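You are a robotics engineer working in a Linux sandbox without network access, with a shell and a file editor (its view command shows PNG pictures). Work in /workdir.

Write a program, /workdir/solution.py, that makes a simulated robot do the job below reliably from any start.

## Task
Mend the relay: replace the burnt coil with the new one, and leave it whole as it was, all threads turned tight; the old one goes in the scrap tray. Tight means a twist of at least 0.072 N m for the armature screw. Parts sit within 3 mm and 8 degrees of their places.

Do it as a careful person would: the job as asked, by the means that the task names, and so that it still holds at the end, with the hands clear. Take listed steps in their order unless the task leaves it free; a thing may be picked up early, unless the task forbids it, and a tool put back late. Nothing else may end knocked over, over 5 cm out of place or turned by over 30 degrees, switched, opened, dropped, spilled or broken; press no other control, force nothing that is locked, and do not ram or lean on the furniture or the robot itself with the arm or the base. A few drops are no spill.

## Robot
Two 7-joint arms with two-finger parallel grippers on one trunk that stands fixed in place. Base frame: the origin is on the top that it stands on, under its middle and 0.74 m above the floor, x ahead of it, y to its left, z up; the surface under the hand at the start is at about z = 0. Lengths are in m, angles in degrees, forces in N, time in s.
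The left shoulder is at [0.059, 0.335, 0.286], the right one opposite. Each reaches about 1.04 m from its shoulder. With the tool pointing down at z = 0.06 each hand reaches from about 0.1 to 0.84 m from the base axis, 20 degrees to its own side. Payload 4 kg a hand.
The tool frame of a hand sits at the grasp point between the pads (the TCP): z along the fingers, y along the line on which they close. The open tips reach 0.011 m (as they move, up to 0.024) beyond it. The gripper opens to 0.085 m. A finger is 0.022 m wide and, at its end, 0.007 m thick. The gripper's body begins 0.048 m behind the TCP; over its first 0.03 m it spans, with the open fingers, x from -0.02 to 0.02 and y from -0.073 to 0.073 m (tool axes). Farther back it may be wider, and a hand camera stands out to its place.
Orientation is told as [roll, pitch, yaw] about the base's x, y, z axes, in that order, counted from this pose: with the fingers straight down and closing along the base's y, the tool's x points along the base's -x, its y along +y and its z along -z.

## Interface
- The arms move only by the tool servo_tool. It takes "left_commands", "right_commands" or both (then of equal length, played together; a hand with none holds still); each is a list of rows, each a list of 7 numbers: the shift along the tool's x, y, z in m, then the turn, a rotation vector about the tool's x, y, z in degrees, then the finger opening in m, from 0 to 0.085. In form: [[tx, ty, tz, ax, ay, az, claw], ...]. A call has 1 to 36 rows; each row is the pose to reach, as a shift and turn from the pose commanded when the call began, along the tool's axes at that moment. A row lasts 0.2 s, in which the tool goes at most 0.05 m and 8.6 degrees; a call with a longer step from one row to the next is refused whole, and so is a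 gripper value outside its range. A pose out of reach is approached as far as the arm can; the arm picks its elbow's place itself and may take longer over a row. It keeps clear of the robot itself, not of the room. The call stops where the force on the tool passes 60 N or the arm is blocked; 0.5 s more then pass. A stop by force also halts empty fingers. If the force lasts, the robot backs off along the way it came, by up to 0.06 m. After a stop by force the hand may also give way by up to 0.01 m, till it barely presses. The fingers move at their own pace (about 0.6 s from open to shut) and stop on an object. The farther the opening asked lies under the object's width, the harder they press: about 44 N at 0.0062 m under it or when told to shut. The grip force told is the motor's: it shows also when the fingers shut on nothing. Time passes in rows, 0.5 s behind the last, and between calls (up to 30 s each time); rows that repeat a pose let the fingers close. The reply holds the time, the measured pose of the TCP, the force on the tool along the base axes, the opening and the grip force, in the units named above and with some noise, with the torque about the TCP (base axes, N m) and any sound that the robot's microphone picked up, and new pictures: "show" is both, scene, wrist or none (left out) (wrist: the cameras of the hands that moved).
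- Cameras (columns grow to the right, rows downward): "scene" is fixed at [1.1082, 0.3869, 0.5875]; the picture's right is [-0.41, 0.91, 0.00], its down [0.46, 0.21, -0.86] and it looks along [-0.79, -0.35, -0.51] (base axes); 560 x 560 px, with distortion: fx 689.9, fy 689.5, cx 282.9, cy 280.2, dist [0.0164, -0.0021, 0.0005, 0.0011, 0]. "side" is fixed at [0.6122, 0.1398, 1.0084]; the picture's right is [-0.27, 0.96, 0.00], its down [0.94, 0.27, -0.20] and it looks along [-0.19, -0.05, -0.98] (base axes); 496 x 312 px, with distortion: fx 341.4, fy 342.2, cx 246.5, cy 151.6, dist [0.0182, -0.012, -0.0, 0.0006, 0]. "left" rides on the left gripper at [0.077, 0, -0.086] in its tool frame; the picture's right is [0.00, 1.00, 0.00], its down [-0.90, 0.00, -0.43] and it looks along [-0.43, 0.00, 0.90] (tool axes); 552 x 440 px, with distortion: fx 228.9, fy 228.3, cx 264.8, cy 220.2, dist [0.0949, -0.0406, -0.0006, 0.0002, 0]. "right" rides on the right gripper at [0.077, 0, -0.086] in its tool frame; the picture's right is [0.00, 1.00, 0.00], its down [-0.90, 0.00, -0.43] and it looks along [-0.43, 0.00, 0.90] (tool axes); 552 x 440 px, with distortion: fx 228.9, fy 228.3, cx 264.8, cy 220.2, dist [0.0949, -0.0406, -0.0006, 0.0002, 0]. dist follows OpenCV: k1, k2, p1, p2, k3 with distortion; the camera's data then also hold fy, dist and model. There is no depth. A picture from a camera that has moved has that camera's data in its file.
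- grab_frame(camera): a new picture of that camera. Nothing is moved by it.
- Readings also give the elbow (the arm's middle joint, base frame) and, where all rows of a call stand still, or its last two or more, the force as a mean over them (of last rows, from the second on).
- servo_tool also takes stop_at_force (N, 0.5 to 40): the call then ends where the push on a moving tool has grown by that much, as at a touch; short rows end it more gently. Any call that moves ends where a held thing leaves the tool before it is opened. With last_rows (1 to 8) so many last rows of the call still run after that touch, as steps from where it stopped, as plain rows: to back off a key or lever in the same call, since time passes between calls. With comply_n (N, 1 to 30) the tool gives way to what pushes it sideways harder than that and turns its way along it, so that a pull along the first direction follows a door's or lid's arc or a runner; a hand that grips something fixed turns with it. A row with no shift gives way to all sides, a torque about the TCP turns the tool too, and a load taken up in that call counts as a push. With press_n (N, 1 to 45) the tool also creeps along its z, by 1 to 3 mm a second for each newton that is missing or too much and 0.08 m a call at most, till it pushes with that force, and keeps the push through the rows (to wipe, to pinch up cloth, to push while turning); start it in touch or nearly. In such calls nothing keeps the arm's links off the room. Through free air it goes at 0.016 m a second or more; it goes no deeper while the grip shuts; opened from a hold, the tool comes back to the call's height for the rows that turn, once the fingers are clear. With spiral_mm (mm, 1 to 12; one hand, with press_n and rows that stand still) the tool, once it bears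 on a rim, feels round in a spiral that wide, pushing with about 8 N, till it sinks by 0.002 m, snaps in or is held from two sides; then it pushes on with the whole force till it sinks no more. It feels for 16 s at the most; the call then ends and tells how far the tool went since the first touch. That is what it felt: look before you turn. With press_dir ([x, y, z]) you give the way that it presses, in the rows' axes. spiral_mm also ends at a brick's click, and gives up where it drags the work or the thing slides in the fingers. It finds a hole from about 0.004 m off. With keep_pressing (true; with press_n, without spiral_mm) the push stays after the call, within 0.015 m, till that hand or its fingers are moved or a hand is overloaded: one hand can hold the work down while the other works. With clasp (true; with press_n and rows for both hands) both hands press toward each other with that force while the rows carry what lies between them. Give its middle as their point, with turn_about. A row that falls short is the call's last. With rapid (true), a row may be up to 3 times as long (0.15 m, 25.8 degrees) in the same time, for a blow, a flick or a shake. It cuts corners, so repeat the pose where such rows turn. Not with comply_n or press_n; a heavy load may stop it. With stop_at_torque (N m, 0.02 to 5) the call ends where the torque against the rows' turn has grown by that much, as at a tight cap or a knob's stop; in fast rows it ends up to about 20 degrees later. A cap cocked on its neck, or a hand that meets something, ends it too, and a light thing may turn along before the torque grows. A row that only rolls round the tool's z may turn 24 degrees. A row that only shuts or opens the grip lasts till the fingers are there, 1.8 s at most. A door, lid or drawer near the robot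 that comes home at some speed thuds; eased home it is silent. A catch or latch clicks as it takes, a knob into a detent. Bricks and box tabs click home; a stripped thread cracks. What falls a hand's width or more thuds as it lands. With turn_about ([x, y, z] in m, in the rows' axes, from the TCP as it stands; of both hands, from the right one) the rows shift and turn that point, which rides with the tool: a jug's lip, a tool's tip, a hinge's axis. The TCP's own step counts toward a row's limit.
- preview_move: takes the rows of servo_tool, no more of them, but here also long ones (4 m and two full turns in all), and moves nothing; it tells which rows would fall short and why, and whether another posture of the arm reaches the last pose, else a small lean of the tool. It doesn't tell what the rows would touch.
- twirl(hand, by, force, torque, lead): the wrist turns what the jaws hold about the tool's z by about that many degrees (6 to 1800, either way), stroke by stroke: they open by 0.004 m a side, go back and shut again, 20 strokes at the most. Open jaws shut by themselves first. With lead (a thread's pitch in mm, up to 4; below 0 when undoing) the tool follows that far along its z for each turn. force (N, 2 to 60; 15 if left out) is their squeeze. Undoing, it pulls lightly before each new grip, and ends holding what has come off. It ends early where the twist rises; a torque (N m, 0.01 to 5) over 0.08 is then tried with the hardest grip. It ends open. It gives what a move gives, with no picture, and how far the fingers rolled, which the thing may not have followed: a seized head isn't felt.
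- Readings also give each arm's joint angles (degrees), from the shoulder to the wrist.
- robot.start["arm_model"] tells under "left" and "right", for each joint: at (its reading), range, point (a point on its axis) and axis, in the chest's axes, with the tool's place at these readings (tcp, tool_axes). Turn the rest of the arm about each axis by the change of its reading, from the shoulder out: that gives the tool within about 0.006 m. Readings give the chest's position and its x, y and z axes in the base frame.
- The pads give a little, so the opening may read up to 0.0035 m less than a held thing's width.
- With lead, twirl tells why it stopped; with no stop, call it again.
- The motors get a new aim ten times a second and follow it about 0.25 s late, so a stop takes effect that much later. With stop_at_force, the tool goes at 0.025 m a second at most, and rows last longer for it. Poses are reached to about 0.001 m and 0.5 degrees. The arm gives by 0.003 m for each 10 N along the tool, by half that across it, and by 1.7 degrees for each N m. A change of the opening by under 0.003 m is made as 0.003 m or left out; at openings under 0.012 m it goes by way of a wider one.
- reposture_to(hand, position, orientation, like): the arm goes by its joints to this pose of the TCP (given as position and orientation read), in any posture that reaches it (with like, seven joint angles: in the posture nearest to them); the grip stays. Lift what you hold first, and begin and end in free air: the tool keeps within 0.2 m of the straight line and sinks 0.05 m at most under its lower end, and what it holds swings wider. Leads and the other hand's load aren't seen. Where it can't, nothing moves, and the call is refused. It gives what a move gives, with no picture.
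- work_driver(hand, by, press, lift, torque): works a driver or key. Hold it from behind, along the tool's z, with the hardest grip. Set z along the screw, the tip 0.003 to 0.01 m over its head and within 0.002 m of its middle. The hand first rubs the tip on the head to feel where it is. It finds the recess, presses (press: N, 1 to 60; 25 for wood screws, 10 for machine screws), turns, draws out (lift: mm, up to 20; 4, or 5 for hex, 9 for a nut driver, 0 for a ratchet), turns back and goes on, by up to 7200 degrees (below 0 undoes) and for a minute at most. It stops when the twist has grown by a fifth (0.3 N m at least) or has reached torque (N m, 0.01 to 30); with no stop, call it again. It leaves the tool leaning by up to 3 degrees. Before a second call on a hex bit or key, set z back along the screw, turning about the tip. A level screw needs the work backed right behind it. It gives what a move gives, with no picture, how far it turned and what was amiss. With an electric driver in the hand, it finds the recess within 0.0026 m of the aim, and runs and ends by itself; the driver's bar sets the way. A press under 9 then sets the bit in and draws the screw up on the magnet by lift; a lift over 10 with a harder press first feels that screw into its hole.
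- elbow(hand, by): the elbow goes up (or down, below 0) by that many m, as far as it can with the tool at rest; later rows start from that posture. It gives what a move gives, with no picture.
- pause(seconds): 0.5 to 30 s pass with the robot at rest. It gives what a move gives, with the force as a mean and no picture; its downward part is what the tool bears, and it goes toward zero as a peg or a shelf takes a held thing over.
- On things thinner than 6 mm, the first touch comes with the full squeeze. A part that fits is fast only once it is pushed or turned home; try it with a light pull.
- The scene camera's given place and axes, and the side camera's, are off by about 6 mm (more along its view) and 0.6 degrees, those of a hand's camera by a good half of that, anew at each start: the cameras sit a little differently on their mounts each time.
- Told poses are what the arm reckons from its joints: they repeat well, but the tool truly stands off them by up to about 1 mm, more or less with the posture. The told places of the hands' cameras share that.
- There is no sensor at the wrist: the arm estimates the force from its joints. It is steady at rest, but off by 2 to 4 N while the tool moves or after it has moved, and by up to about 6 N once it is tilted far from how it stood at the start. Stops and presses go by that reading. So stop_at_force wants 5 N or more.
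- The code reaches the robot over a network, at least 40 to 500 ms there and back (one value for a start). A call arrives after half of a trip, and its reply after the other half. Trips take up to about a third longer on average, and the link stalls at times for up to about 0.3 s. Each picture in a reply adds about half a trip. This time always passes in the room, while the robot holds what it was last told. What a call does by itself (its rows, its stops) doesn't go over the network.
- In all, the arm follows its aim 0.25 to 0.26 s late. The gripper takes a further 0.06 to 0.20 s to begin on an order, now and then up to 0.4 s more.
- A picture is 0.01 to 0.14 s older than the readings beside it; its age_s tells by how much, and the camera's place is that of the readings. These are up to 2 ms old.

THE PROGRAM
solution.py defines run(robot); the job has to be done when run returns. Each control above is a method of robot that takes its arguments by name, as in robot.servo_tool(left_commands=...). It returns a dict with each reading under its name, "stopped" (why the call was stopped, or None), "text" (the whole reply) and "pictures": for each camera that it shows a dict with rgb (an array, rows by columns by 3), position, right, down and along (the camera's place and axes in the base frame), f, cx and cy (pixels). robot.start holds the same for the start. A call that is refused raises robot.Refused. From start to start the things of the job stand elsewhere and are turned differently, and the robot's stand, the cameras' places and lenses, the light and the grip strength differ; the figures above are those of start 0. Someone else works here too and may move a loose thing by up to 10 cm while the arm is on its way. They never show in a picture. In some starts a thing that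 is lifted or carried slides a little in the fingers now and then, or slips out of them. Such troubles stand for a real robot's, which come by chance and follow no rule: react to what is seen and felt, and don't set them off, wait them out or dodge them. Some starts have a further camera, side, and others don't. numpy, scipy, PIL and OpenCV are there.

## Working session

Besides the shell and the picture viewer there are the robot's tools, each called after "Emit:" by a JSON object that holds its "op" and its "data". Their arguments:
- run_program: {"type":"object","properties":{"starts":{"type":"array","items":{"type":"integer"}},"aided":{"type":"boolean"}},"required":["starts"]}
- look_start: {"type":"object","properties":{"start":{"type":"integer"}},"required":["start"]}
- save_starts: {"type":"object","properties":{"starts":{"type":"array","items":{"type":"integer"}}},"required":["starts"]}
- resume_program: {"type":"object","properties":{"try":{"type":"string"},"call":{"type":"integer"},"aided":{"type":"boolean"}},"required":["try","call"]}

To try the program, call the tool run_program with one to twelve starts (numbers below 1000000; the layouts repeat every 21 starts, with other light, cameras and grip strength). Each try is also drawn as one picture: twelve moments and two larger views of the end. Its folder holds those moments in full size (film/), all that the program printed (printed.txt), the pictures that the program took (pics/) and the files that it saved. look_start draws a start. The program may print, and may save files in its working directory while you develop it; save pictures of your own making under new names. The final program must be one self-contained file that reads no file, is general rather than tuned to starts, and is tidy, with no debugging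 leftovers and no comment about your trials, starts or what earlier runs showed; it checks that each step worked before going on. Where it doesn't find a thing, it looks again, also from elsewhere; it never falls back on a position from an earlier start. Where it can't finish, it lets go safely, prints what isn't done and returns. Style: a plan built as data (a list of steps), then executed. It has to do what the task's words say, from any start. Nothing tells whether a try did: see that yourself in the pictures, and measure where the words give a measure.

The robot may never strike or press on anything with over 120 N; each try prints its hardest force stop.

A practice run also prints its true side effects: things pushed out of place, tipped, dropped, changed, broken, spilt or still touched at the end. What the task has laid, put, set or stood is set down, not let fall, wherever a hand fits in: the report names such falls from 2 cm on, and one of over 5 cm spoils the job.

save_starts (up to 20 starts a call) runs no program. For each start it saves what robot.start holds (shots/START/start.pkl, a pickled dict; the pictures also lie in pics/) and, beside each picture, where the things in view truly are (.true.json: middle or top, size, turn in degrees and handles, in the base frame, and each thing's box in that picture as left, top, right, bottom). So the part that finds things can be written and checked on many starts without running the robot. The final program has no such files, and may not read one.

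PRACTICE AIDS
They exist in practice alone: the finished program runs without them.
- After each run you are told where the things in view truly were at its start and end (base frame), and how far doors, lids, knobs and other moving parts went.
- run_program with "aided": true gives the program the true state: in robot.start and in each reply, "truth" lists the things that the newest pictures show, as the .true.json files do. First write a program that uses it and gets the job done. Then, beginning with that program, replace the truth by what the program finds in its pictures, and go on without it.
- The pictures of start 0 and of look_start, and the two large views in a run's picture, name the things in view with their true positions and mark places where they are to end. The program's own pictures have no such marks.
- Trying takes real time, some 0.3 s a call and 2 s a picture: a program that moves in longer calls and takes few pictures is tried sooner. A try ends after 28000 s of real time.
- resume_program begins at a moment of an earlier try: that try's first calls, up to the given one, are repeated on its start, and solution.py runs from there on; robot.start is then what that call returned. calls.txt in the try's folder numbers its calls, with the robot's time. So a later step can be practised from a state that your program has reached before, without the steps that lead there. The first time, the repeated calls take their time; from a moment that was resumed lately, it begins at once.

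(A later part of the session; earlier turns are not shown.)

```bash
cd /workdir; cat dev/m_bench.py
```

```text
# ---------------------------------------------------------------- finding, taking and putting

LEVEL = (0.004, 0.004, 0, 0, 0, 5)
FREE = (0.004, 0.004, 0.004, 5, 5, 5)
LEANS = [turn(14 * math.cos(a), 14 * math.sin(a)) for a in np.arange(8) * np.pi / 4]
AHEAD = vec(0.48, 0.1, 0)
STATIONS = [down((0.6, 0.17, 0.28), 10, -15), down((0.32, 0.17, 0.32)), down((0.36, 0.17, 0.33), 180)]
RIGHT_REST = down((0.42, -0.29, 0.42), 180)
DRIVER_GRIP = down((-0.019, 0, 0.026), 180)
# By the head, with the shank standing out beside the pads; or end to end, to get it away from an edge.
SCREW_GRIPS = [down((x, y, SHUT_TIPS + 0.001), yaw) for x, y, yaw in ((0.0175, 0, 180), (0.0065, 0.007, 90), (0.0065, -0.007, 90))]
HANDLE_WIDTH = 0.0295

# The TCP's height over an upright part's foot, the opening to come with and the width to expect.
GRIPS = {'cover': (0.05, WIDE, 0.055), 'armature': (0.0255, 0.045, 0.022),
         'burnt coil': (0.04, 0.055, 0.034), 'new coil': (0.026, 0.06, 0.036)}


class Bench:
    """What is known of the things on the table, and how the hands handle them."""

    def __init__(self, robot):
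        self.link = Link(robot)
        self.left, self.right = Hand(self.link, 'left'), Hand(self.link, 'right')
        self.parts = make_parts()
        (self.relay, self.cover, self.armature, self.screw,
         self.burnt, self.coil, self.driver, self.tray) = self.parts.values()
        self.overviews, self.failed_grips = [], []

    @property
    def top(self):
        return 0 if self.relay.pose is None else self.relay.pose[2, 3]

    def seat(self, part):
        return self.relay.pose @ SEATS[part.name]

    def seated(self, part):
        """Whether the part's pose is that of its place in the relay."""
        if part.name not in SEATS:
            return False
        miss = inv(self.seat(part)) @ part.pose
        return norm(miss[:3, 3]) < 0.004 and miss[2, 2] > 0.99 and abs(wrap(heading(miss), part.period)) < 8

    def besides(self, part):
        return [p for p in self.parts.values() if p is not part and p.state != 'lost']

    def in_front(self, part, pose):
        """The shapes that may hide the part, leaving out the one that it is in."""
        def contains(other):
            point = apply(inv(other.pose) @ pose, part.middle)
            return (point > other.low).all() and (point < other.high).all()

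        return [([*p.solids, *p.unseen], p.pose) for p in self.besides(part) if not contains(p)]

    def in_work_area(self, point):
        """Whether a point is over the table and not at the leaflet, which shows pictures of the parts."""
        aside = point[1] - self.relay.pose[1, 3]
        return aside < 0.3 and (aside > -0.19 or point[0] < 0.38)

    def relief(self, part, margin):
        return Relief(self.besides(part), self.top, margin)

    # ------------------------------------------------------------ seeing

    def may_lean(self, part):
        return part.state in ('loose', 'lost') and part in (self.armature, self.burnt, self.coil, self.driver)

    def fit(self, part, view, pose):
        """The likeness and pose of the part's edges in a view; it leans no other way unless it clearly does."""
        others = self.in_front(part, pose)
        level = refine(part, view, pose, LEVEL, others)
        if not self.may_lean(part):
            return level
        tilted = refine(part, view, level[1], FREE, others)
        return tilted if tilted[0] > level[0] + 0.03 else level

    def match(self, part, view, pose):
        """The likeness and pose of the part in a view, close to this pose. A loose one may be raised or propped up."""
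        others, centre = self.in_front(part, pose), apply(pose, part.middle)
        kinds, starts = [[pose]], [pose]
        if self.may_lean(part) and part.twin is not None:
            plumb, ray = about(part, pose, turn(*lean_of(pose))), centre - view.pose[:3, 3]

            def raised(level, height):
                foot = apply(level, part.points)[:, 2].min() - self.top
                return frame(ray * (height - foot) / ray[2]) @ level

            kinds += [[raised(plumb, 0)], [raised(plumb, 0.008)]]
            kinds += [[about(part, raised(plumb, 0.004), lean) for lean in LEANS[i::2]] for i in (0, 1)]
            kinds += [[raised(plumb @ part.twin, height)] for height in (0, 0.008)]
        step = turn_step(part, view, centre)
        for kind in kinds:
            turned = [about(part, start, turn(z=step * i)) for start in kind for i in range(-2, 3)]
            starts.append(ranked(part, view, turned, 0.012, others)[0][1])
        fits = [self.fit(part, view, start) for start in starts]
        return max(fits, key=lambda fit: fit[0] - 0.005 * min(norm(lean_of(fit[1])), 14))

    def search(self, part, view, near, radius, wrong=()):
        """The likeness and pose of what looks most like the part in a view, away from places known to be wrong."""
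        relief = Relief([p for p in self.besides(part) if part.tiny or p.state != 'parked'], self.top, 0.004)
        core, found = (part.points + part.middle) / 2, []

        def has_room(pose):
            in_relay = part.colour and part.name in SEATS and norm((pose - self.seat(part))[:3, 3]) < 0.022
            return in_relay or relief.sunk(apply(pose, core)) < 0.01

        for rest in part.rests:
            poses, tried, fits = guesses(part, rest, view, self.top, near, radius), [*wrong] * 3, []
            if part is not self.relay and part is not self.tray:
                poses = [pose for pose in poses if self.in_work_area(apply(pose, part.middle))]
            if rest is STILL and part.colour and part.name in SEATS:
                poses.append(self.seat(part))
            for _, pose in ranked(part, view, poses, 0.03 if part.clear else 0.015):
                centre = apply(pose, part.middle)
                if has_room(pose) and sum(norm(centre - other) < 0.03 for other in tried) < 3:
                    tried.append(centre)
                    fits.append(self.fit(part, view, pose))
                if len(fits) == 6:
                    break
            score, pose = best_of(fits)
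            if score > 0.5 * part.sure:
                score, pose = self.match(part, view, pose)
            found.append((score * (1 if rest is part.rests[0] or part.clear or part.tiny else 0.85), pose))
        return best_of(found)

    def accept(self, part, score, pose):
        if score > part.sure:
            part.pose = pose
            part.state = 'fitted' if self.seated(part) else 'loose'
        return score > part.sure

    def vantages(self, point, distance, rolls):
        """Poses from which the left camera sees a point, the hand keeping to the open part of the table."""
        target = vec(max(point[0], 0.3), max(point[1], AHEAD[1]), point[2])
        poses = [self.left.aimed(target, distance, self.left.leaning(target, roll=roll)) for roll in rolls]
        return [pose for pose in poses if self.left.reaches(pose)]

    def find(self, part):
        """Look for a lost part, first around where it was, then all over the table; two views have to agree."""
        if part.state != 'lost':
            return
        left, plan, wrong, doubtful = self.left, [], [], []
        self.make_room(left)
        near = AHEAD if part.pose is None else vec(*part.centre[:2], self.top)
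        if part is self.cover and norm(near - self.relay.pose[:3, 3]) < 0.05:
            high = self.feel_cover(self.seat(part), 0.09)
            if high > -0.005:
                part.pose, part.state = shift(z=high) @ self.seat(part), 'fitted'
                return
        left.opening = WIDE
        if part.pose is not None:
            plan = [(pose, near, 0.25) for pose in self.vantages(near, 0.25 if part.tiny else 0.33, (0, -70, 70))]
        aside = [shift(0.04, 0.07) @ station @ turn(z=-40) for station in STATIONS]
        plan += [(pose, near if part.clear else AHEAD, 0.6) for pose in STATIONS[::-1] + aside]
        for station, around, radius in plan:
            left.go(station)
            score, pose = self.search(part, left.look(), around, radius, wrong)
            if score > 0.8 * part.sure:
                for vantage in self.vantages(apply(pose, part.middle), 0.24, (35, -35)):
                    left.go(vantage)
                    doubtful.append(self.match(part, left.look(), pose))
                    if self.accept(part, *doubtful[-1]):
                        return
                wrong.append(apply(pose, part.middle))
        score, pose = best_of(doubtful)
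        if not self.accept(part, 1.2 * score, pose):
            raise Stuck(f'the {part.name} is nowhere to be seen')

    def feel_cover(self, pose, leeway):
        """How much higher than the top of a cover at this pose the shut fingers meet something."""
        left = self.left
        middle = flat(*apply(pose, self.cover.middle), heading(pose))
        touches = [middle @ down((-0.02, 0, self.cover.middle[2] + SHUT_TIPS), yaw) for yaw in (180, 0)]
        touch = touches[self.best(left, touches, 0, self.cover)]
        left.opening = 0
        left.go(shift(z=leeway + 0.02) @ touch)
        left.move(shift(z=leeway) @ touch, rest=3)
        high = left.touch_down(touch[2, 3])
        left.slide(leeway - high, 0.01)
        left.opening = WIDE
        return high

    def follow(self, part, view):
        """Bring the part's pose up to date from a view; gives how far it is from where it was thought to be."""
        before = part.centre
        score, pose = self.match(part, view, part.pose)
        if score < part.sure:
            state, part.state = part.state, 'loose'
            wider, elsewhere = self.search(part, view, before, 0.16)
            if wider > max(part.sure, score + 0.1):
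                pose = elsewhere
            elif score > 0.7 * part.sure:
                part.state = state
            else:
                part.lose()
                raise Retry(f'the {part.name} is not where it was')
        part.pose = pose
        return norm(part.centre - before)

    def measure(self, hand):
        """Look at the relay from all round, to learn its pose as this arm reckons it and how the camera sits."""
        self.make_room(hand)
        hand.opening = WIDE
        target, views = apply(self.relay.pose, (0, 0, 0.04)), []
        for roll, lean, distance in ((150, 10, 0.27), (60, 5, 0.2), (-30, 15, 0.2), (-120, 5, 0.2), (-120, 20, 0.28)):
            goal = hand.aimed(target, distance, hand.leaning(target, lean, roll))
            if not views:
                hand.go(goal)
            views.append(hand.look(goal))
        mount = hand.mount
        score, pose = calibrate(hand, self.relay, views)
        if score < self.relay.sure:
            hand.mount = mount
            raise Retry(f'the {hand.side} camera does not show the relay clearly')
        if hand is self.left:
            self.relay.pose = pose
            for part in self.parts.values():
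                if part.state == 'fitted':
                    part.pose = self.seat(part)
        else:
            hand.offset = hand.offset + (pose - self.relay.pose)[:3, 3]
        return views

    # ------------------------------------------------------------ handling

    def make_room(self, hand):
        """Take the other hand out of this one's way."""
        if hand is self.left:
            other, goal = self.right, RIGHT_REST
        else:
            other, goal = self.left, down((0.48, self.relay.pose[1, 3] + 0.33, 0.3), 180)
        if norm((other.pose - goal)[:3, 3]) > 0.02:
            other.rise(0.2)
            if other is self.right:
                if other.pose[0, 3] > 0.3:
                    other.rise(0.34)
                else:
                    other.travel(down((0.34, -0.12, 0.38), 180))
            other.travel(goal)

    def troubles(self, hand, goals, width, part, approach=0):
        """For each tool pose: whether it is out of reach, how much it is hindered, and whether the arm is cramped."""
        relief, points = self.relief(part, 0.006), hand_points(width)

        def trouble(goal):
            way = [goal, above_all(goal @ shift(z=-approach))] if approach else [goal]
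            tries = sum(norm((goal - grip)[:3, 3]) < 0.012 and norm(rotvec(inv(grip) @ goal)) < 15
                        for grip in self.failed_grips)
            sunk = max(math.ceil(relief.sunk(apply(goal, points)) / 0.004), 0)
            return not all(map(hand.reaches, way)), sunk + 3 * tries, hand.cramped(goal)

        return [trouble(goal) for goal in goals]

    def best(self, hand, goals, width, part, approach=0):
        """Which of these tool poses, given in order of preference, the arm takes with the least trouble."""
        troubles = self.troubles(hand, goals, width, part, approach)
        return troubles.index(min(troubles))

    def bother(self, hand, part, grips):
        """Whether the best grip of this kind is out of reach, and how much it is hindered."""
        goals, opening, _ = grips(hand, part)
        return min(self.troubles(hand, goals, opening, part, 0.14))[:2]

    def fallen(self, part):
        return part not in (self.driver, self.screw) and part.pose[2, 2] < 0.8

    def grips(self, hand, part):
        """Ways to take the part as it lies: tool poses, the opening to come with and the width to expect."""
        pose = part.pose
        if part is self.driver:
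            grip = pose @ inv(part.rests[0]) @ DRIVER_GRIP
            return [grip @ shift(-back) @ turn(z=roll) @ turn(y=lean) for lean in (0, 25, -25)
                    for back in (0, 0.03, 0.055) for roll in (0, 180)], 0.05, HANDLE_WIDTH
        if part is self.screw:
            return [pose @ inv(part.rests[0]) @ grip for grip in SCREW_GRIPS], 0.02, 0.0105
        if self.fallen(part):
            return self.righting_grips(part)
        if part.state == 'loose' and part in (self.coil, self.burnt):
            point = apply(pose, (0, 0, 0.033))
            return [frame(point, rot(0, 0, swing) @ hand.leaning(point)) @ shift(z=-0.006)
                    for swing in (0, 25, -25, 55, -55, 90, -90, 180)], 0.06, 0.034
        height, opening, width = GRIPS[part.name]
        yaws = (0, 180) if part is self.armature else (180, 0)
        return [pose @ down((0, 0, height), yaw) for yaw in yaws], opening, width

    def righting_grips(self, part):
        """Grips on a fallen part, the hand leaning toward the side that is to be up after a quarter turn."""
        x, y, z = part.pose[:3, :3].T
        if part is self.cover:
            size = part.high - part.low
            ups, width = ([z, -z], size[1]) if abs(x[2]) > 0.7 else ([x, -x], size[1 if z[2] < -0.7 else 2])
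            corners = [np.round(part.pose[:3, :3].T @ (up + (0, 0, 1))) for up in ups]
            points = [apply(part.pose, part.middle + corner * (size / 2 - 0.014)) for corner in corners]
        else:
            ups, width = [z] if z[2] > -0.6 else [y, -y], 0.07 if part is self.armature else 0.034
            points = [part.centre if part is self.armature else apply(part.pose, (0, 0, 0.032))] * 2
        goals = [down(point, math.degrees(math.atan2(-up[1], -up[0])), -30) for point, up in zip(points, ups)]
        return self.off_the_floor(part, goals, width)

    def plumb_grips(self, hand, part):
        """Grips across the narrow side of a fallen part, to take it as it lies to where there is more room."""
        size = part.high - part.low
        across = np.where(abs(part.pose[2, :3]) < 0.7, size, 1).argmin()
        point = (*part.centre[:2], apply(part.pose, part.points)[:, 2].max() - 0.014)
        yaw = math.degrees(math.atan2(part.pose[1, across], part.pose[0, across]))
        return self.off_the_floor(part, [down(point, yaw + roll) for roll in (90, -90)], size[across])

    def off_the_floor(self, part, goals, width):
        """These grips, drawn back till the fingers clear what the part lies on."""
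        floor = max(self.top, apply(part.pose, part.points)[:, 2].min()) + 0.002
        depth = max(floor - apply(goals[0], hand_points(width))[:, 2].min(), 0)
        return [goal @ shift(z=depth / goal[2, 2]) for goal in goals], min(width + 0.028, WIDE), width

    def pick(self, hand, part):
        """Close the hand on the part, following it with the camera on the way in."""
        self.find(part)
        self.make_room(hand)
        if part.period <= 180 and part.pose[0, 0] < 0 and part.pose[2, 2] > 0.8:
            part.pose = part.pose @ turn(z=180)
        hemmed_in = self.fallen(part) and self.bother(hand, part, self.plumb_grips) < self.bother(hand, part, self.grips)
        grips = self.plumb_grips if hemmed_in else self.grips
        goals, opening, width = grips(hand, part)
        state, fixed = part.state, part.state == 'fitted' and part is not self.armature
        proper = state == 'fitted' or state == 'parked' and part is self.driver
        choice = 0 if proper else self.best(hand, goals, opening, part, 0.14)

        def goal():
            return grips(hand, part)[0][choice]

        def look(*goals, **options):
            before = goal()
            moved = self.follow(part, hand.look(*goals, **options))
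            if moved > 0.02 or part.state != state or norm(rotvec(inv(before) @ goal())) > 50:
                raise Retry(f'the {part.name} has been moved')

        hand.opening = WIDE
        self.failed_grips.append(goal())
        hand.go(goal() @ shift(z=-0.14))
        if not fixed:
            look()
        if not fixed and part is self.cover and abs(part.pose[2, 2]) > 0.8:
            hollow = self.feel_cover(part.pose, 0.015) < -0.005
            look(goal() @ shift(z=-0.14))
            if hollow == (part.pose[2, 2] > 0):
                part.pose = about(part, part.pose, turn(x=180), part.pose[:3, :3])
                raise Retry('the cover stands the other way up')
        hand.opening, self.failed_grips[-1] = opening, goal()
        if not fixed:
            look(goal() @ shift(z=-0.05), **({} if proper else {'stop_at_force': 15}))
        hand.move(goal() @ shift(z=-0.05), rest=1)
        if not hand.advance(goal() @ shift(z=-0.001)):
            if not fixed:
                part.lose()
            raise Retry(f'the fingers met something on their way to the {part.name}')
        hand.settle(goal())
        if not (fixed or part.clear or part.tiny):
            look()
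            if norm((goal() - hand.pose)[:3, 3]) > 0.006:
                raise Retry(f'the {part.name} has shifted')
        if part is self.armature:
            hand.close_in(goal(), width)
        if not hand.close(width):
            part.lose()
            raise Retry(f'the grip on the {part.name} is not right')
        if not hemmed_in:
            self.failed_grips = []
        round_side = part is self.driver or state == 'loose' and part in (self.coil, self.burnt)
        hand.take(part, pinched(part, inv(hand.pose) @ part.pose, round_side))

    def review_hold(self, hand):
        if hand.part not in (self.cover, self.screw):
            hand.held = in_fingers(hand.part, hand.look(), hand.held)

    def carry(self, hand, *goals):
        """Take what the hand holds to above the last goal, as low as the other things allow."""
        relief = self.relief(hand.part, 0.016)
        points = np.vstack([apply(hand.held, hand.part.points), hand_points(hand.width)])
        poses = [hand.pose] + hand.path(goals, 0.02, 7)
        heights = []
        for pose in poses:
            body = apply(pose, points)
            heights.append(pose[2, 3] + max(relief.sunk(body) + 0.016, self.top + 0.026 - body[:, 2].min()))
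        heights[0], heights[-1] = max(heights[0], poses[0][2, 3]), max(heights[-1], poses[-1][2, 3] + 0.02)
        hill = np.minimum(np.maximum.accumulate(heights), np.maximum.accumulate(heights[::-1])[::-1])
        hand.move(*(at_height(pose, hill[max(i - 1, 0):i + 2].max()) for i, pose in enumerate(poses)), rest=1)

    def hover(self, hand, place):
        """Carry the held part over a place; gives the hand's pose that puts it there."""
        self.carry(hand, place @ inv(hand.held))
        held = hand.held
        self.review_hold(hand)
        if hand.held is not held:
            self.carry(hand, place @ inv(hand.held))
        return place @ inv(hand.held)

    def bring(self, hand, place):
        """Carry the held part over a place and lower it till it touches; gives how much too high it stands."""
        return hand.lower(self.hover(hand, place))

    def release(self, hand, state, pose):
        """Let go, back off and give a view of the part."""
        part = hand.part
        hand.let_go()
        part.state, part.pose = state, pose
        hand.back_off(0.05)
        hand.opening = WIDE
        return hand.look(hand.pose @ shift(z=-0.04))

    def spot(self, hand, origin, tried):
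        """A pose for the held part, laid as at origin, on bare table beside the relay and away from those tried."""
        part, (x, y) = hand.part, self.relay.pose[:2, 3]
        wish = {self.coil: (0.48, y + 0.19), self.cover: (0.62, y + 0.2), self.armature: (x + 0.02, y + 0.1),
                self.driver: (0.36, y + 0.13)}.get(part, (x - 0.06, y + 0.11))
        wish = vec(*wish, self.top)
        reliefs = [(self.relief(part, margin), weight) for margin, weight in ((0.007, 3), (0.02, 0.3), (0.035, 0.1))]
        reach = norm((part.high - part.low)[:2] if part is self.cover else part.high - part.low) / 2 + 0.005
        disc = np.array([p for p in grid(reach, 0.006) if norm(p) < reach])
        gripper = np.vstack([hand_points(min(hand.width + 0.026, WIDE)), hand_points(WIDE) - (0, 0, 0.09)])

        def cost(spot):
            points = spot + disc
            seen = [view.clutter(points) for view in self.overviews if view.sees(points).all()]
            crowded = sum(weight for relief, weight in reliefs if relief.sunk(points) > 0.003)
            return (norm(spot - wish) + 3 * min(seen, default=0.05) + crowded
                    + sum(norm(spot - apply(place, part.middle)) < 0.06 for place in tried))

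        options = []
        for spot in wish + grid(0.24, 0.02):
            if 0.085 < spot[1] - y < 0.225 and 0.35 < spot[0] < 0.72:
                crowded = cost(spot)
                for yaw in (0, 90, 180, 270):
                    place = flat(*spot, yaw + 45 * (part is self.coil)) @ origin
                    goal = place @ inv(hand.held)
                    blocked = reliefs[0][0].sunk(apply(goal, gripper)) > 0.002 or hand.cramped(goal)
                    options.append((crowded + 2 * blocked + norm(rotvec(goal @ inv(hand.pose))) / 1000, place))

        def can_be_righted(place):
            part.pose = place
            return not self.fallen(part) or not any(self.bother(hand, part, self.grips))

        for choosy in (True, False):
            for price, place in sorted(options, key=lambda option: option[0]):
                if choosy and price > 1:
                    break
                if all(hand.reaches(place @ inv(hand.held) @ shift(z=-back)) for back in (0, 0.1)):
                    if not choosy or can_be_righted(place):
                        return place
        raise Stuck(f'there is no place to put the {part.name}')

    def set_down(self, hand):
        """Put the held part on a bare spot, as nearly upright as the grip allows."""
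        part, tried, high = hand.part, [], 0
        self.review_hold(hand)

        def trouble(rest):
            lean, _, plumb = (rest @ inv(hand.held))[2, :3]
            return plumb > -0.35 or lean < -0.7, rest is not part.rests[0], plumb < -0.7

        rest = min((part.rests[0], turn(y=90), turn(y=-90), turn(x=90), turn(x=-90), turn(x=180)), key=trouble)
        tool = rest @ inv(hand.held)
        lowest = min(apply(rest, part.points)[:, 2].min(), apply(tool, hand_points(hand.width))[:, 2].min() + 0.001)
        origin = frame(-vec(*apply(rest, part.middle)[:2], lowest)) @ rest
        for _ in range(3):
            tried.append(self.spot(hand, origin, tried))
            before, high = high, self.bring(hand, tried[-1])
            if high < 0.004 or abs(high - before) < 0.002:
                break
        place = shift(z=self.top - apply(tried[-1], part.points)[:, 2].min()) @ tried[-1]
        self.follow(part, self.release(hand, 'loose' if part is self.driver else 'parked', place))
```

```bash
cd /workdir; cat dev/m_find.py dev/m_parts.py dev/m_hand.py
```

```text
# ---------------------------------------------------------------- finding things

def best_of(fits):
    return max(fits, key=lambda fit: fit[0], default=(0, None))


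def about(part, pose, change, axes=np.eye(3)):
    """The pose after a change that is given in these axes, about the part's middle."""
    pivot = frame(apply(pose, part.middle), axes)
    return pivot @ change @ inv(pivot) @ pose


def lean_of(pose):
    """The rotation vector that brings the pose's most upright axis to plumb."""
    axis = pose[:3, abs(pose[2, :3]).argmax()]
    return np.degrees(np.cross(axis * np.sign(axis[2]), (0, 0, 1)))


def pixel_size(view, point):
    return max(apply(inv(view.pose), point)[2], 0.05) / view.focal[0]


def ranked(part, view, poses, span, others=(), axes=np.eye(3)[:2]):
    """Each pose, shifted by up to span to where it looks most like the part, with that likeness; best first."""
    found = []
    for pose in poses:
        shifts = grid(span, 2.5 * pixel_size(view, apply(pose, part.middle)), axes)
        scores = view.likeness(part, pose, shifts, others)
        found.append((scores.max(), frame(shifts[scores.argmax()]) @ pose))
    return sorted(found, key=lambda item: -item[0])


def refine(part, view, pose, freedom, others=(), axes=np.eye(3)):
    """The pose fitted to the edges, free by so much along and about the axes, and its likeness."""
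    def place(x):
        return about(part, pose, nudge(x), axes)

    pose = place(fit_edges([(view, part.solids, place, [(part.unseen, pose), *others])], freedom, faint=max(part.faint, 0.3)))
    return view.likeness(part, pose, others=others)[0], pose


def turn_step(part, view, point):
    return min(15.0, math.degrees(5 * pixel_size(view, point) / norm(part.high - part.low) * 2))


def guesses(part, rest, view, top, near, radius):
    """Poses in this rest, turned every way, that put the part's mark on a patch of its colour.

    The clear cover is tried all over the bare table, and the armature's blank underside on all that is grey.
    """
    blank = isinstance(part.solids[-1], Underside) and rest[2, 2] < -0.9
    mark = apply(rest, part.middle if part.clear or blank else part.mark)
    if part.clear or blank:
        tint, step, around = ('steel', 0.018, 0) if blank else ('green', 0.06, 0.03)
        points = vec(*near[:2], top + mark[2] * (1 + blank)) + grid(min(radius, 0.36), step)
        points = points[view.sees(points)]
        points = points[view.tints[tint][view.cells(points, grid(around, 0.03))].mean(0) > 0.4]
        points[:, 2] = top + mark[2]
    else:
        found = [(view.on_level([pixel], top + mark[2])[0], area) for pixel, area in view.blobs(part.colour)]
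        points = [p for p, area in found if 0.3 < math.sqrt(area) * pixel_size(view, p) / part.patch < 1.7]
    period = part.period if abs(rest[2, 2]) > 0.99 or part.clear else 360
    return [flat(*point, yaw) @ frame(-mark) @ rest for point in points if norm(point[:2] - near[:2]) < radius
            for yaw in np.arange(0, period, turn_step(part, view, point))]


def calibrate(hand, relay, views):
    """Find how the hand's camera sits on its mount from views of the relay; gives the relay's pose too."""
    pose, rows = relay.pose.copy(), []
    seen = np.concatenate([ranked(relay, view, [pose], 0.024)[0][1][:2, 3] for view in views])
    for R in (view.pose[:3, :3] for view in views):
        rows.append(np.c_[np.eye(2), np.outer(R[:2, 2], R[2, :2] / R[2, 2]) - R[:2, :2]])
    pose[0, 3], pose[1, 3], right, lower = np.linalg.lstsq(np.vstack(rows), seen, rcond=None)[0]
    hand.mount = hand.mount @ shift(right, lower)

    def through(view, x):
        return view.pose @ inv(nudge(x[6:])) @ inv(view.pose)

    for reaches, pads in (((7, 6, 5, 4, 3), []), ((4, 3, 2, 2), []), ((3, 3, 2, 1.5, 1.5), views[::2])):
        sightings = [(v, relay.solids, lambda x, v=v: through(v, x) @ pose @ nudge(x), [(relay.unseen, pose)])
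                     for v in views]
        sightings += [(v, PADS, lambda x, v=v: through(v, x) @ v.tool, None) for v in pads]
        x = fit_edges(sightings, [0.005, 0.005, 0.0015, 0, 0, 2] + [0.004] * 3 + [0.5] * 3, reaches)
        pose, hand.mount = pose @ nudge(x), hand.mount @ nudge(x[6:])
    return min(view.likeness(relay, pose)[0] for view in views), pose


def in_fingers(part, view, held):
    """The part's pose in the tool's frame, changed only if it has clearly slid or pivoted between the pads."""
    axes = view.tool[:3, :3]
    step = turn_step(part, view, view.tool[:3, 3])
    poses = [view.tool @ turn(y=a) @ held for a in np.arange(-round(35 / step), round(35 / step) + 1) * step]
    starts = [view.tool @ held] + [pose for _, pose in ranked(part, view, poses, 0.014, axes=axes.T[::2])[:3]]
    fits = [refine(part, view, pose, (0.003, 0.0005, 0.003, 0.5, 4, 0.5), axes=axes) for pose in starts]
    score, pose = best_of(fits)
    if score > max(view.likeness(part, starts[0])[0] + 0.13, part.sure):
        return inv(view.tool) @ pose
    return held


def pinched(part, held, round_side):
    """The part's pose in the tool's frame once the pads have centred and squared it."""
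    normal = held[1, :3] * ((1, 1, 0) if round_side else abs(held[1, :3]) == abs(held[1, :3]).max())
    R = rot(*np.degrees(np.cross(held[:3, :3] @ normal / norm(normal), (0, 1, 0)))) @ held[:3, :3]
    return frame(apply(held, part.middle) * (1, 0, 1) - R @ part.middle, R)


def driver_in_hand(tip):
    """The pose in the tool's frame of a driver that is held from behind and has its tip here."""
    return frame(tip, rot(*np.degrees([-tip[1], tip[0], 0]) / tip[2]) @ rot(0, 0, -90))


def locate_tip(sightings, tip):
    """How surely and where a driver's tip shows, from pairs of a view and the pose of the hand that holds it."""
    shaft, end = (BLADE[:2] + [Round(2.8, (back, -15.4), rims=(False, True))] for back in (-55, -20))
    shifts, found = grid(0.02, 0.001, np.eye(3)), []
    shifts = shifts[(abs(shifts) < (0.0055, 0.0025, 1)).all(1)]
    for start in tip * (1, 0, 1) + grid(0.04, 0.01, np.eye(3)[:1]):
        scores = np.mean([view.likeness(Part('shaft', shaft), tool @ driver_in_hand(start), shifts @ tool[:3, :3].T)
                          for view, tool in sightings], 0)
        scores -= 0.06 * np.tanh(np.linalg.norm(start + shifts - tip, axis=1) / 0.006)
        found.append((scores.max(), start + shifts[scores.argmax()]))
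    score, tip = best_of(found)
    x = fit_edges([(view, end, lambda x, tool=tool: frame(x[3:]) @ tool @ driver_in_hand(tip + x[:3]), None)
                   for view, tool in sightings], [0.002] * 3 + [0.0007] * 3, (3, 2, 1.5, 1.5))
    return score, tip + x[:3]


def tab_contrast(view, side):
    """How clearly a row of three tabs shows under the edge of a coil's foot that faces along the side's x."""
    across, height = np.meshgrid(np.linspace(-0.0095, 0.0095, 39), np.linspace(0.001, 0.005, 9))
    points = np.stack([np.full_like(across, 0.015), across, height], -1)
    profile = sample(view.soft, view.project(apply(side, points))).mean(0)
    u = across[0] / 0.0124
    terms = np.c_[np.cos(2 * np.pi * u), np.ones_like(u), u, u * u]
    return norm(np.linalg.lstsq(terms, profile, rcond=None)[0][0])


def section(view, point, span, axes=np.eye(3)[:2]):
    """The picture as it falls on a plane through a point (a level one, unless axes are given), in steps of 0.1 mm."""
    offsets = grid(span, 0.0001, axes)
    side = round(math.sqrt(len(offsets)))
    return sample(view.soft.mean(2), view.project(point + offsets).reshape(side, side, 2))[..., 0]


def best_match(view, near, span, model, mask, axes=np.eye(3)[:2]):
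    """How well a model of a section shows within span of a point, and where."""
    picture = section(view, near, span + 0.0001 * (len(model) // 2), axes)
    scores = cv2.matchTemplate(picture, np.float32(model), cv2.TM_CCOEFF_NORMED, mask=np.float32(mask))
    scores = np.nan_to_num(scores, nan=0, posinf=0)
    return scores.max(), near + grid(span, 0.0001, axes)[scores.argmax()]


def head_from_above(view, near, model):
    """How well the screw's head, of which a section is given, shows on the level of a point near it, and where."""
    disc = np.linalg.norm(grid(0.0045, 0.0001), axis=1).reshape(model.shape) < 0.0045
    return best_match(view, near, 0.006, model, disc)


def hole_from_above(view, near):
    """How well an empty hole shows in a bright plate on the level of a point near it, and where."""
    radius = np.linalg.norm(grid(0.0055, 0.0001), axis=1).reshape(111, 111)
    return best_match(view, near, 0.002, ramp(radius, 0.0017, 0.003), radius < 0.0055)


def upright_axes(view, point):
    """The axes of the upright plane through a point that faces the camera."""
    across = np.cross((0, 0, 1), point - view.pose[:3, 3])
    return np.array([across / norm(across), (0, 0, 1)])


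def head_from_side(view, near):
    """How well the dark flank of an upright screw's head shows near a point, and where the head's top is."""
    way = view.pose[:3, 3] - near
    slope = way[2] / norm(way[:2])
    u, v = np.meshgrid(*[np.linspace(-8, 8, 161)] * 2)
    drop = -v - slope * np.sqrt(np.maximum(3.8 ** 2 - u * u, 0))
    flank = np.float32((abs(u) < 3.8) & (drop > 0.7) & (drop < 4))
    blurred = cv2.GaussianBlur(flank, None, 8)
    mask = (blurred > 0.01) & (np.hypot(u, v / slope) > 2.8) & ((abs(u) > 2.6) | (drop < 3.5))
    return best_match(view, near, 0.005, -blurred, mask, upright_axes(view, near))


# ---------------------------------------------------------------- the parts (mm)

NO_RIMS = (False, False)
PADS = [box for s in (-1, 1) for box in (Box((9.8, 9.8), sorted((s * 44.65, s * 50)), (-28.4, 8.5)),
                                         Box((-9.6, -9.6), (s * 42, s * 42), (-28.4, 8.5)),
                                         Box((-9.6, 9.8), (s * 42, s * 42), (8.5, 8.5)))]
BASE = [Box((-80, 80), (-55.1, 55.1), (6.8, 6.8), 'pale'), Box((-47, 47), (-31.2, 31.2), (6.8, 25.7), 'dark'),
        Box((-40.3, 40.3), (-24.5, 24.5), (25.7, 30.7))]
TOP = [Box((-33.9, 37), (-11.1, 11.1), (80, 80)), Box((-4.6, 20.4), (-11, 11), (80, 90), 'red')]
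INSIDE = [Round(17, (32, 74), at=(6, 0)), Box((-35, -15), (-13, 13), (30, 77)), Box((30, 37), (-10, 10), (30, 76))]
BLADE = [Round((3, 1.2), (-6, 0), 'dark', rims=(False, True)), Round(3, (-15.4, -6), 'dark', rims=NO_RIMS),
         Round(2.8, (-101, -15.4), rims=(False, True))]
HANDLE = [Round((13.3, 11), (-106, -101.5), 'red', rims=(False, True)),
          Round((12.7, 13.3), (-127, -106), 'red', rims=(True, False)),
          Round((16.5, 12.7), (-160, -127), 'dark', rims=NO_RIMS),
          Round(16.5, (-187.7, -160), 'dark', rims=(True, False)),
          Round((13, 16.5), (-202, -187.7), 'red', rims=(True, False))]
ARMATURE = [Box((-41, 29), (-11.1, 11.1), (2.9, 2.9), 'pale'), Box((-12.6, 12), (-11.2, 11.2), (2.9, 12.6), 'red'),
            Box((12, 28.9), (4.75, 9.25), (3, 3)), Box((12, 28.9), (-9.25, -4.75), (3, 3)),
            Underside((-41, 29), (-11.1, 11.1), (0, 0), 'steel'), Underside((-34, -32), (-1, 1), (0, 0), 'dark')]
SCREW = [Round(2, (0, 9), rims=(True, False)), Round(3.9, (9, 11.8)), Round((3.9, 2.6), (11.8, 13), rims=NO_RIMS)]
STRIP = [Box((-41, 29), (-11, 11), (0, 2))]
COVER = [Box((-43.7, 43.7), (-27.5, 27.5), (0, 70.5), 'clear')]
TABS = [Box((-14, 14), (-14, 14), (0, 7))]
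TRAY = [box for s in (-1, 1) for box in (Box((-65.5, 65.5), sorted((s * 46, s * 50.8)), (0, 29.2), 'red'),
                                         Box(sorted((s * 60.7, s * 65.5)), (-50.8, 50.8), (0, 29.2), 'red'))]

SEATS = {'cover': shift(z=0.025), 'armature': shift(0.008, 0, 0.077),
         'burnt coil': shift(0.006, 0, 0.032), 'new coil': shift(0.006, 0, 0.032)}


def coil_shape(colour):
    return [Box((-17.8, 17.8), (-17.8, 17.8), (7.8, 12.3), 'dark'), Round(16.2, (14, 40.2), colour),
            Round(17.8, (40.2, 41.8), 'dark'), Round(4.6, (7.78, 41.82))]


def make_parts():
    def coil(name, colour):
        return Part(name, coil_shape(colour), TABS, (colour, (0, 0, 26), 26), 90, twin=shift(z=0.054) @ turn(x=180),
                    rests=(STILL, shift(z=0.0178) @ turn(y=90), shift(z=0.0418) @ turn(y=180)))

    parts = [Part('relay', BASE + TOP, INSIDE, ('red', (8, 0, 88), 28)),
             Part('cover', COVER, period=180, faint=0.15, sure=0.5,
                  rests=(STILL, shift(z=0.0437) @ turn(y=90), shift(z=0.0275) @ turn(x=90))),
             Part('armature', ARMATURE, STRIP, ('red', (0, 0, 9), 24), sure=0.55, twin=flat(-0.012, 0, 0, 180),
                  rests=(STILL, shift(z=0.0112) @ turn(x=90), shift(z=0.0112) @ turn(x=-90),
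                         shift(z=0.0126) @ turn(x=180))),
             Part('screw', SCREW, (), ('steel', (0, 0, 8), 8), sure=0.65,
                  rests=(shift(z=0.0015) @ turn(y=74), shift(z=0.013) @ turn(y=180))),
             coil('burnt coil', 'brown'),
             coil('new coil', 'yellow'),
             Part('driver', BLADE + HANDLE, (), ('red', (0, 0, -114), 26),
                  rests=(shift(z=0.0115) @ turn(y=93.3) @ shift(z=0.102),)),
             Part('tray', TRAY, (), ('red', (0, 0, 15), 115), 180)]
    return {part.name: part for part in parts}


# ---------------------------------------------------------------- motion

WIDE = 0.085
SHUT_TIPS = 0.024
SAFE_HEIGHT = 0.18


def above_all(pose):
    return at_height(pose, max(pose[2, 3], SAFE_HEIGHT))


class Link:
    """The robot's controls and its newest readings."""

    def __init__(self, robot):
        self.robot, self.readings = robot, robot.start

    def call(self, control, **arguments):
        reply = getattr(self.robot, control)(**arguments)
        self.readings = reply
        return reply


class Hand:
    """One arm with its gripper and camera. Poses are given as the left arm reckons them."""

    def __init__(self, link, side):
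        self.link, self.side = link, side
        self.arm = Arm(link.robot.start, side)
        self.offset = np.zeros(3)
        picture = link.robot.start['pictures'][side]
        axes = Rotation.from_matrix(np.array([picture[k] for k in ('right', 'down', 'along')]).T).as_matrix()
        self.mount = inv(self.pose) @ frame(picture['position'], axes)
        self.opening = self.room = WIDE
        self.part = self.held = self.held_width = self.view = None

    def read(self, name):
        return self.link.readings[f'{self.side}_{name}']

    @property
    def pose(self):
        return frame(self.read('position') - self.offset, facing(*self.read('orientation')))

    @property
    def width(self):
        return self.read('gripper_width')

    def reaches(self, goal):
        """Whether the arm can take this pose, with its wrist clear of the other arm's foot."""
        wrist = apply(goal, np.outer((0.1, 0.2, 0.31), (0, 0, -1)))
        gaps = np.linalg.norm(wrist[:, :2] - self.arm.shoulder[:2] * (1, -1), axis=1)
        return gaps.min() > 0.16 and self.arm.posture(goal) is not None

    def cramped(self, goal):
        """Whether the wrist is close to the shoulder at this pose, or the tool points back at it."""
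        away = apply(goal, (0, 0, -0.31)) - self.arm.shoulder
        return norm(away) < 0.31 or goal[:2, 2] @ away[:2] < -0.45 * norm(away[:2])

    def check_hold(self):
        if self.part:
            self.part.pose = self.pose @ self.held
            narrower = self.width < max(self.held_width - 0.006, self.held_width / 2)
            if narrower or 'left the tool' in (self.link.readings['stopped'] or ''):
                part, self.part = self.part, None
                part.lose()
                raise Slipped(f'the {part.name} slipped from the {self.side} hand')

    def send(self, steps, **options):
        rows = [[float(v) for v in (*D[:3, 3], *rotvec(D), self.opening)] for D in steps]
        reply = self.link.call('servo_tool', **{f'{self.side}_commands': rows}, **options)
        self.check_hold()
        return reply

    def path(self, goals, step=None, degrees=8):
        """Eased straight legs through the goals, rolling the way that the wrist has room for."""
        step = step or (0.025 if self.part else 0.045)
        at, wrist, poses = self.pose, self.read('joint angles')[6], []
        for goal in goals:
            R = at[:3, :3].T @ goal[:3, :3]
            roll = twist_about_z(R)
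            swing = rotvec(R @ rot(0, 0, -roll))
            if abs(wrist + self.arm.sense * roll) > 200:
                roll -= math.copysign(360, roll)
            wrist += self.arm.sense * roll
            way = goal[:3, 3] - at[:3, 3]
            count = math.ceil(1.3 * max(norm(way) / step, math.hypot(norm(swing), roll) / degrees, 0.5))
            for u in np.linspace(0, 1, count + 1)[1:]:
                u -= 0.3 * math.sin(2 * math.pi * u) / (2 * math.pi)
                poses.append(frame(at[:3, 3] + u * way, at[:3, :3] @ rot(*(u * swing)) @ rot(0, 0, u * roll)))
            at = goal
        return poses

    def play(self, poses, show=None, **options):
        base = self.pose
        while poses:
            n = 1
            while n < min(36, len(poses)) and norm(rotvec(inv(base) @ poses[n])) < 170:
                n += 1
            rows, poses = poses[:n], poses[n:]
            if show and not poses:
                options['show'] = show
            reply = self.send([inv(base) @ T for T in rows], **options)
            base = rows[-1]
            if reply['stopped']:
                raise Retry(f'the {self.side} hand was stopped: {reply["stopped"]}')

    def move(self, *goals, step=None, rest=0, **options):
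        """Through the goals, and once more to the last one if the hand ends off it."""
        for way in (goals, goals[-1:]):
            self.play(self.path(way, step) + [goals[-1]] * rest, **options)
            miss = inv(goals[-1]) @ self.pose
            if norm(miss[:3, 3]) < 0.006 and norm(rotvec(miss)) < 3:
                return
        raise Retry(f'the {self.side} hand fell short of its goal')

    def travel(self, goal):
        """Through free air to a pose, ending with the elbow up."""
        joints = self.arm.posture(goal)
        if joints is None:
            raise Retry(f'a pose is out of the {self.side} hand\'s reach')
        twin = wrap(joints * (1, 1, 1, 1, 1, -1, 1) + (0, 0, 0, 0, 180, 0, 180))
        if abs(joints[5]) < 40 and abs(twin[4::2]).max() < 165:
            joints = min(joints, twin, key=lambda q: norm(q - self.read('joint angles')))
        angles = Rotation.from_matrix(goal[:3, :3] @ DOWN).as_euler('xyz', degrees=True)
        try:
            reply = self.link.call('reposture_to', hand=self.side, position=(goal[:3, 3] + self.offset).tolist(),
                                   orientation=angles.tolist(), like=joints.tolist())
        except self.link.robot.Refused:
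            self.move(goal)
            return
        self.check_hold()
        if reply['stopped']:
            raise Retry(f'the {self.side} arm was stopped: {reply["stopped"]}')

    def rise(self, height):
        if self.pose[2, 3] < height - 0.002:
            self.play(self.path([at_height(self.pose, height)]))

    def back_off(self, distance):
        self.play(self.path([self.pose @ shift(z=-distance)], 0.02))

    def go(self, goal):
        """Up, across above everything, and down to a pose."""
        self.rise(SAFE_HEIGHT)
        self.travel(above_all(goal))
        if goal[2, 3] < SAFE_HEIGHT:
            self.move(goal)

    def settle(self, goal, point=(0, 0, 0), tolerance=0.0004):
        """Bring a point that rides with the tool to where it is at the goal."""
        for _ in range(3):
            error = apply(goal, point) - apply(self.pose, point)
            if not tolerance < norm(error) < 0.01:
                break
            self.send([frame(self.pose[:3, :3].T @ error * 0.8)] * 3)

    def hop(self, way):
        """A very small shift, made in an arc so that the joints do not stick."""
        axes = self.pose[:3, :3]
        self.send([frame(axes.T @ (way + (0, 0, up / 1000))) for up in (3, 6, 6, 5, 4, 3, 2, 1, 0)])

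    def slide(self, rise, step, **options):
        """Straight up or down."""
        way = self.pose[2, :3] * rise
        count = int(np.clip(math.ceil(abs(rise) / step), 1, 36))
        return self.send([frame(way * (i + 1) / count) for i in range(count)], **options)

    def advance(self, goal):
        """Straight to a pose that is turned as the tool is, unless something is in the way."""
        way = (inv(self.pose) @ goal)[:3, 3]
        count = int(np.clip(math.ceil(norm(way) / 0.004), 1, 36))
        return not self.send([frame(way * (i + 1) / count) for i in range(count)], stop_at_force=8)['stopped']

    def lower(self, goal):
        """Set the held part down where it should touch at the goal; gives how far above that the hand ends."""
        over = shift(z=0.013) @ goal
        if self.pose[2, 3] < goal[2, 3] + 0.02 or self.advance(over):
            self.settle(over, apply(self.held, self.part.middle))
        return self.touch_down(goal[2, 3])

    def touch_down(self, height):
        for _ in range(4):
            before = self.pose[2, 3]
            stopped = self.slide(max(height - 0.012 - before, -0.03), 0.001, stop_at_force=5)['stopped']
            if self.pose[2, 3] < height + 0.002 or stopped and self.pose[2, 3] > before - 0.001:
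                break
        return self.pose[2, 3] - height

    def press(self, force, **options):
        return self.send([STILL] * 5, press_n=force, **options)

    def close(self, width):
        """Shut the fingers on something of this width, or open them again; tells whether it was there."""
        self.room, self.opening = self.opening, 0
        self.send([STILL] * 2)
        gripped = abs(self.width - width) < 0.0045
        if not gripped:
            self.let_go()
        return gripped

    def close_in(self, goal, width):
        """Centre the open fingers on something that must not be jolted, and bring them up to it in small steps."""
        for _ in range(3):
            error = (goal - self.pose)[:3, 3]
            if abs(error @ goal[:3, 1]) < 0.0003:
                break
            self.hop(0.8 * error)
        rows = [[0, 0, 0, 0, 0, 0, width + spare] for spare in (0.0085, 0.0053, 0.0021, -0.0011) for _ in range(2)]
        self.link.call('servo_tool', **{f'{self.side}_commands': rows})

    def take(self, part, held):
        self.part, self.held, self.held_width = part, held, self.width
        part.state = 'held'

    def let_go(self):
        self.opening, self.part = self.room, None
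        self.send([STILL] * 2)

    def look(self, *goals, **options):
        if goals:
            self.move(*goals, rest=2, show='wrist', **options)
        else:
            self.send([STILL] * 2, show='wrist')
        self.view = View(self.link.readings['pictures'][self.side], self)
        return self.view

    def aimed(self, target, distance, axes):
        """The tool pose with these axes whose camera has the target in the middle of its picture."""
        return frame(target - axes @ apply(self.mount, (0, 0, distance)), axes)

    def leaning(self, target, lean=None, roll=0):
        """Tool axes that point down and away from the shoulder; with no roll the camera is on the far side."""
        away = target[:2] - self.arm.shoulder[:2]
        if lean is None:
            lean = np.clip((norm(away) - 0.64) * 190, 0, 45)
        return facing(0, -lean, math.degrees(math.atan2(away[1], away[0]))) @ rot(0, 0, 180 + roll)
```

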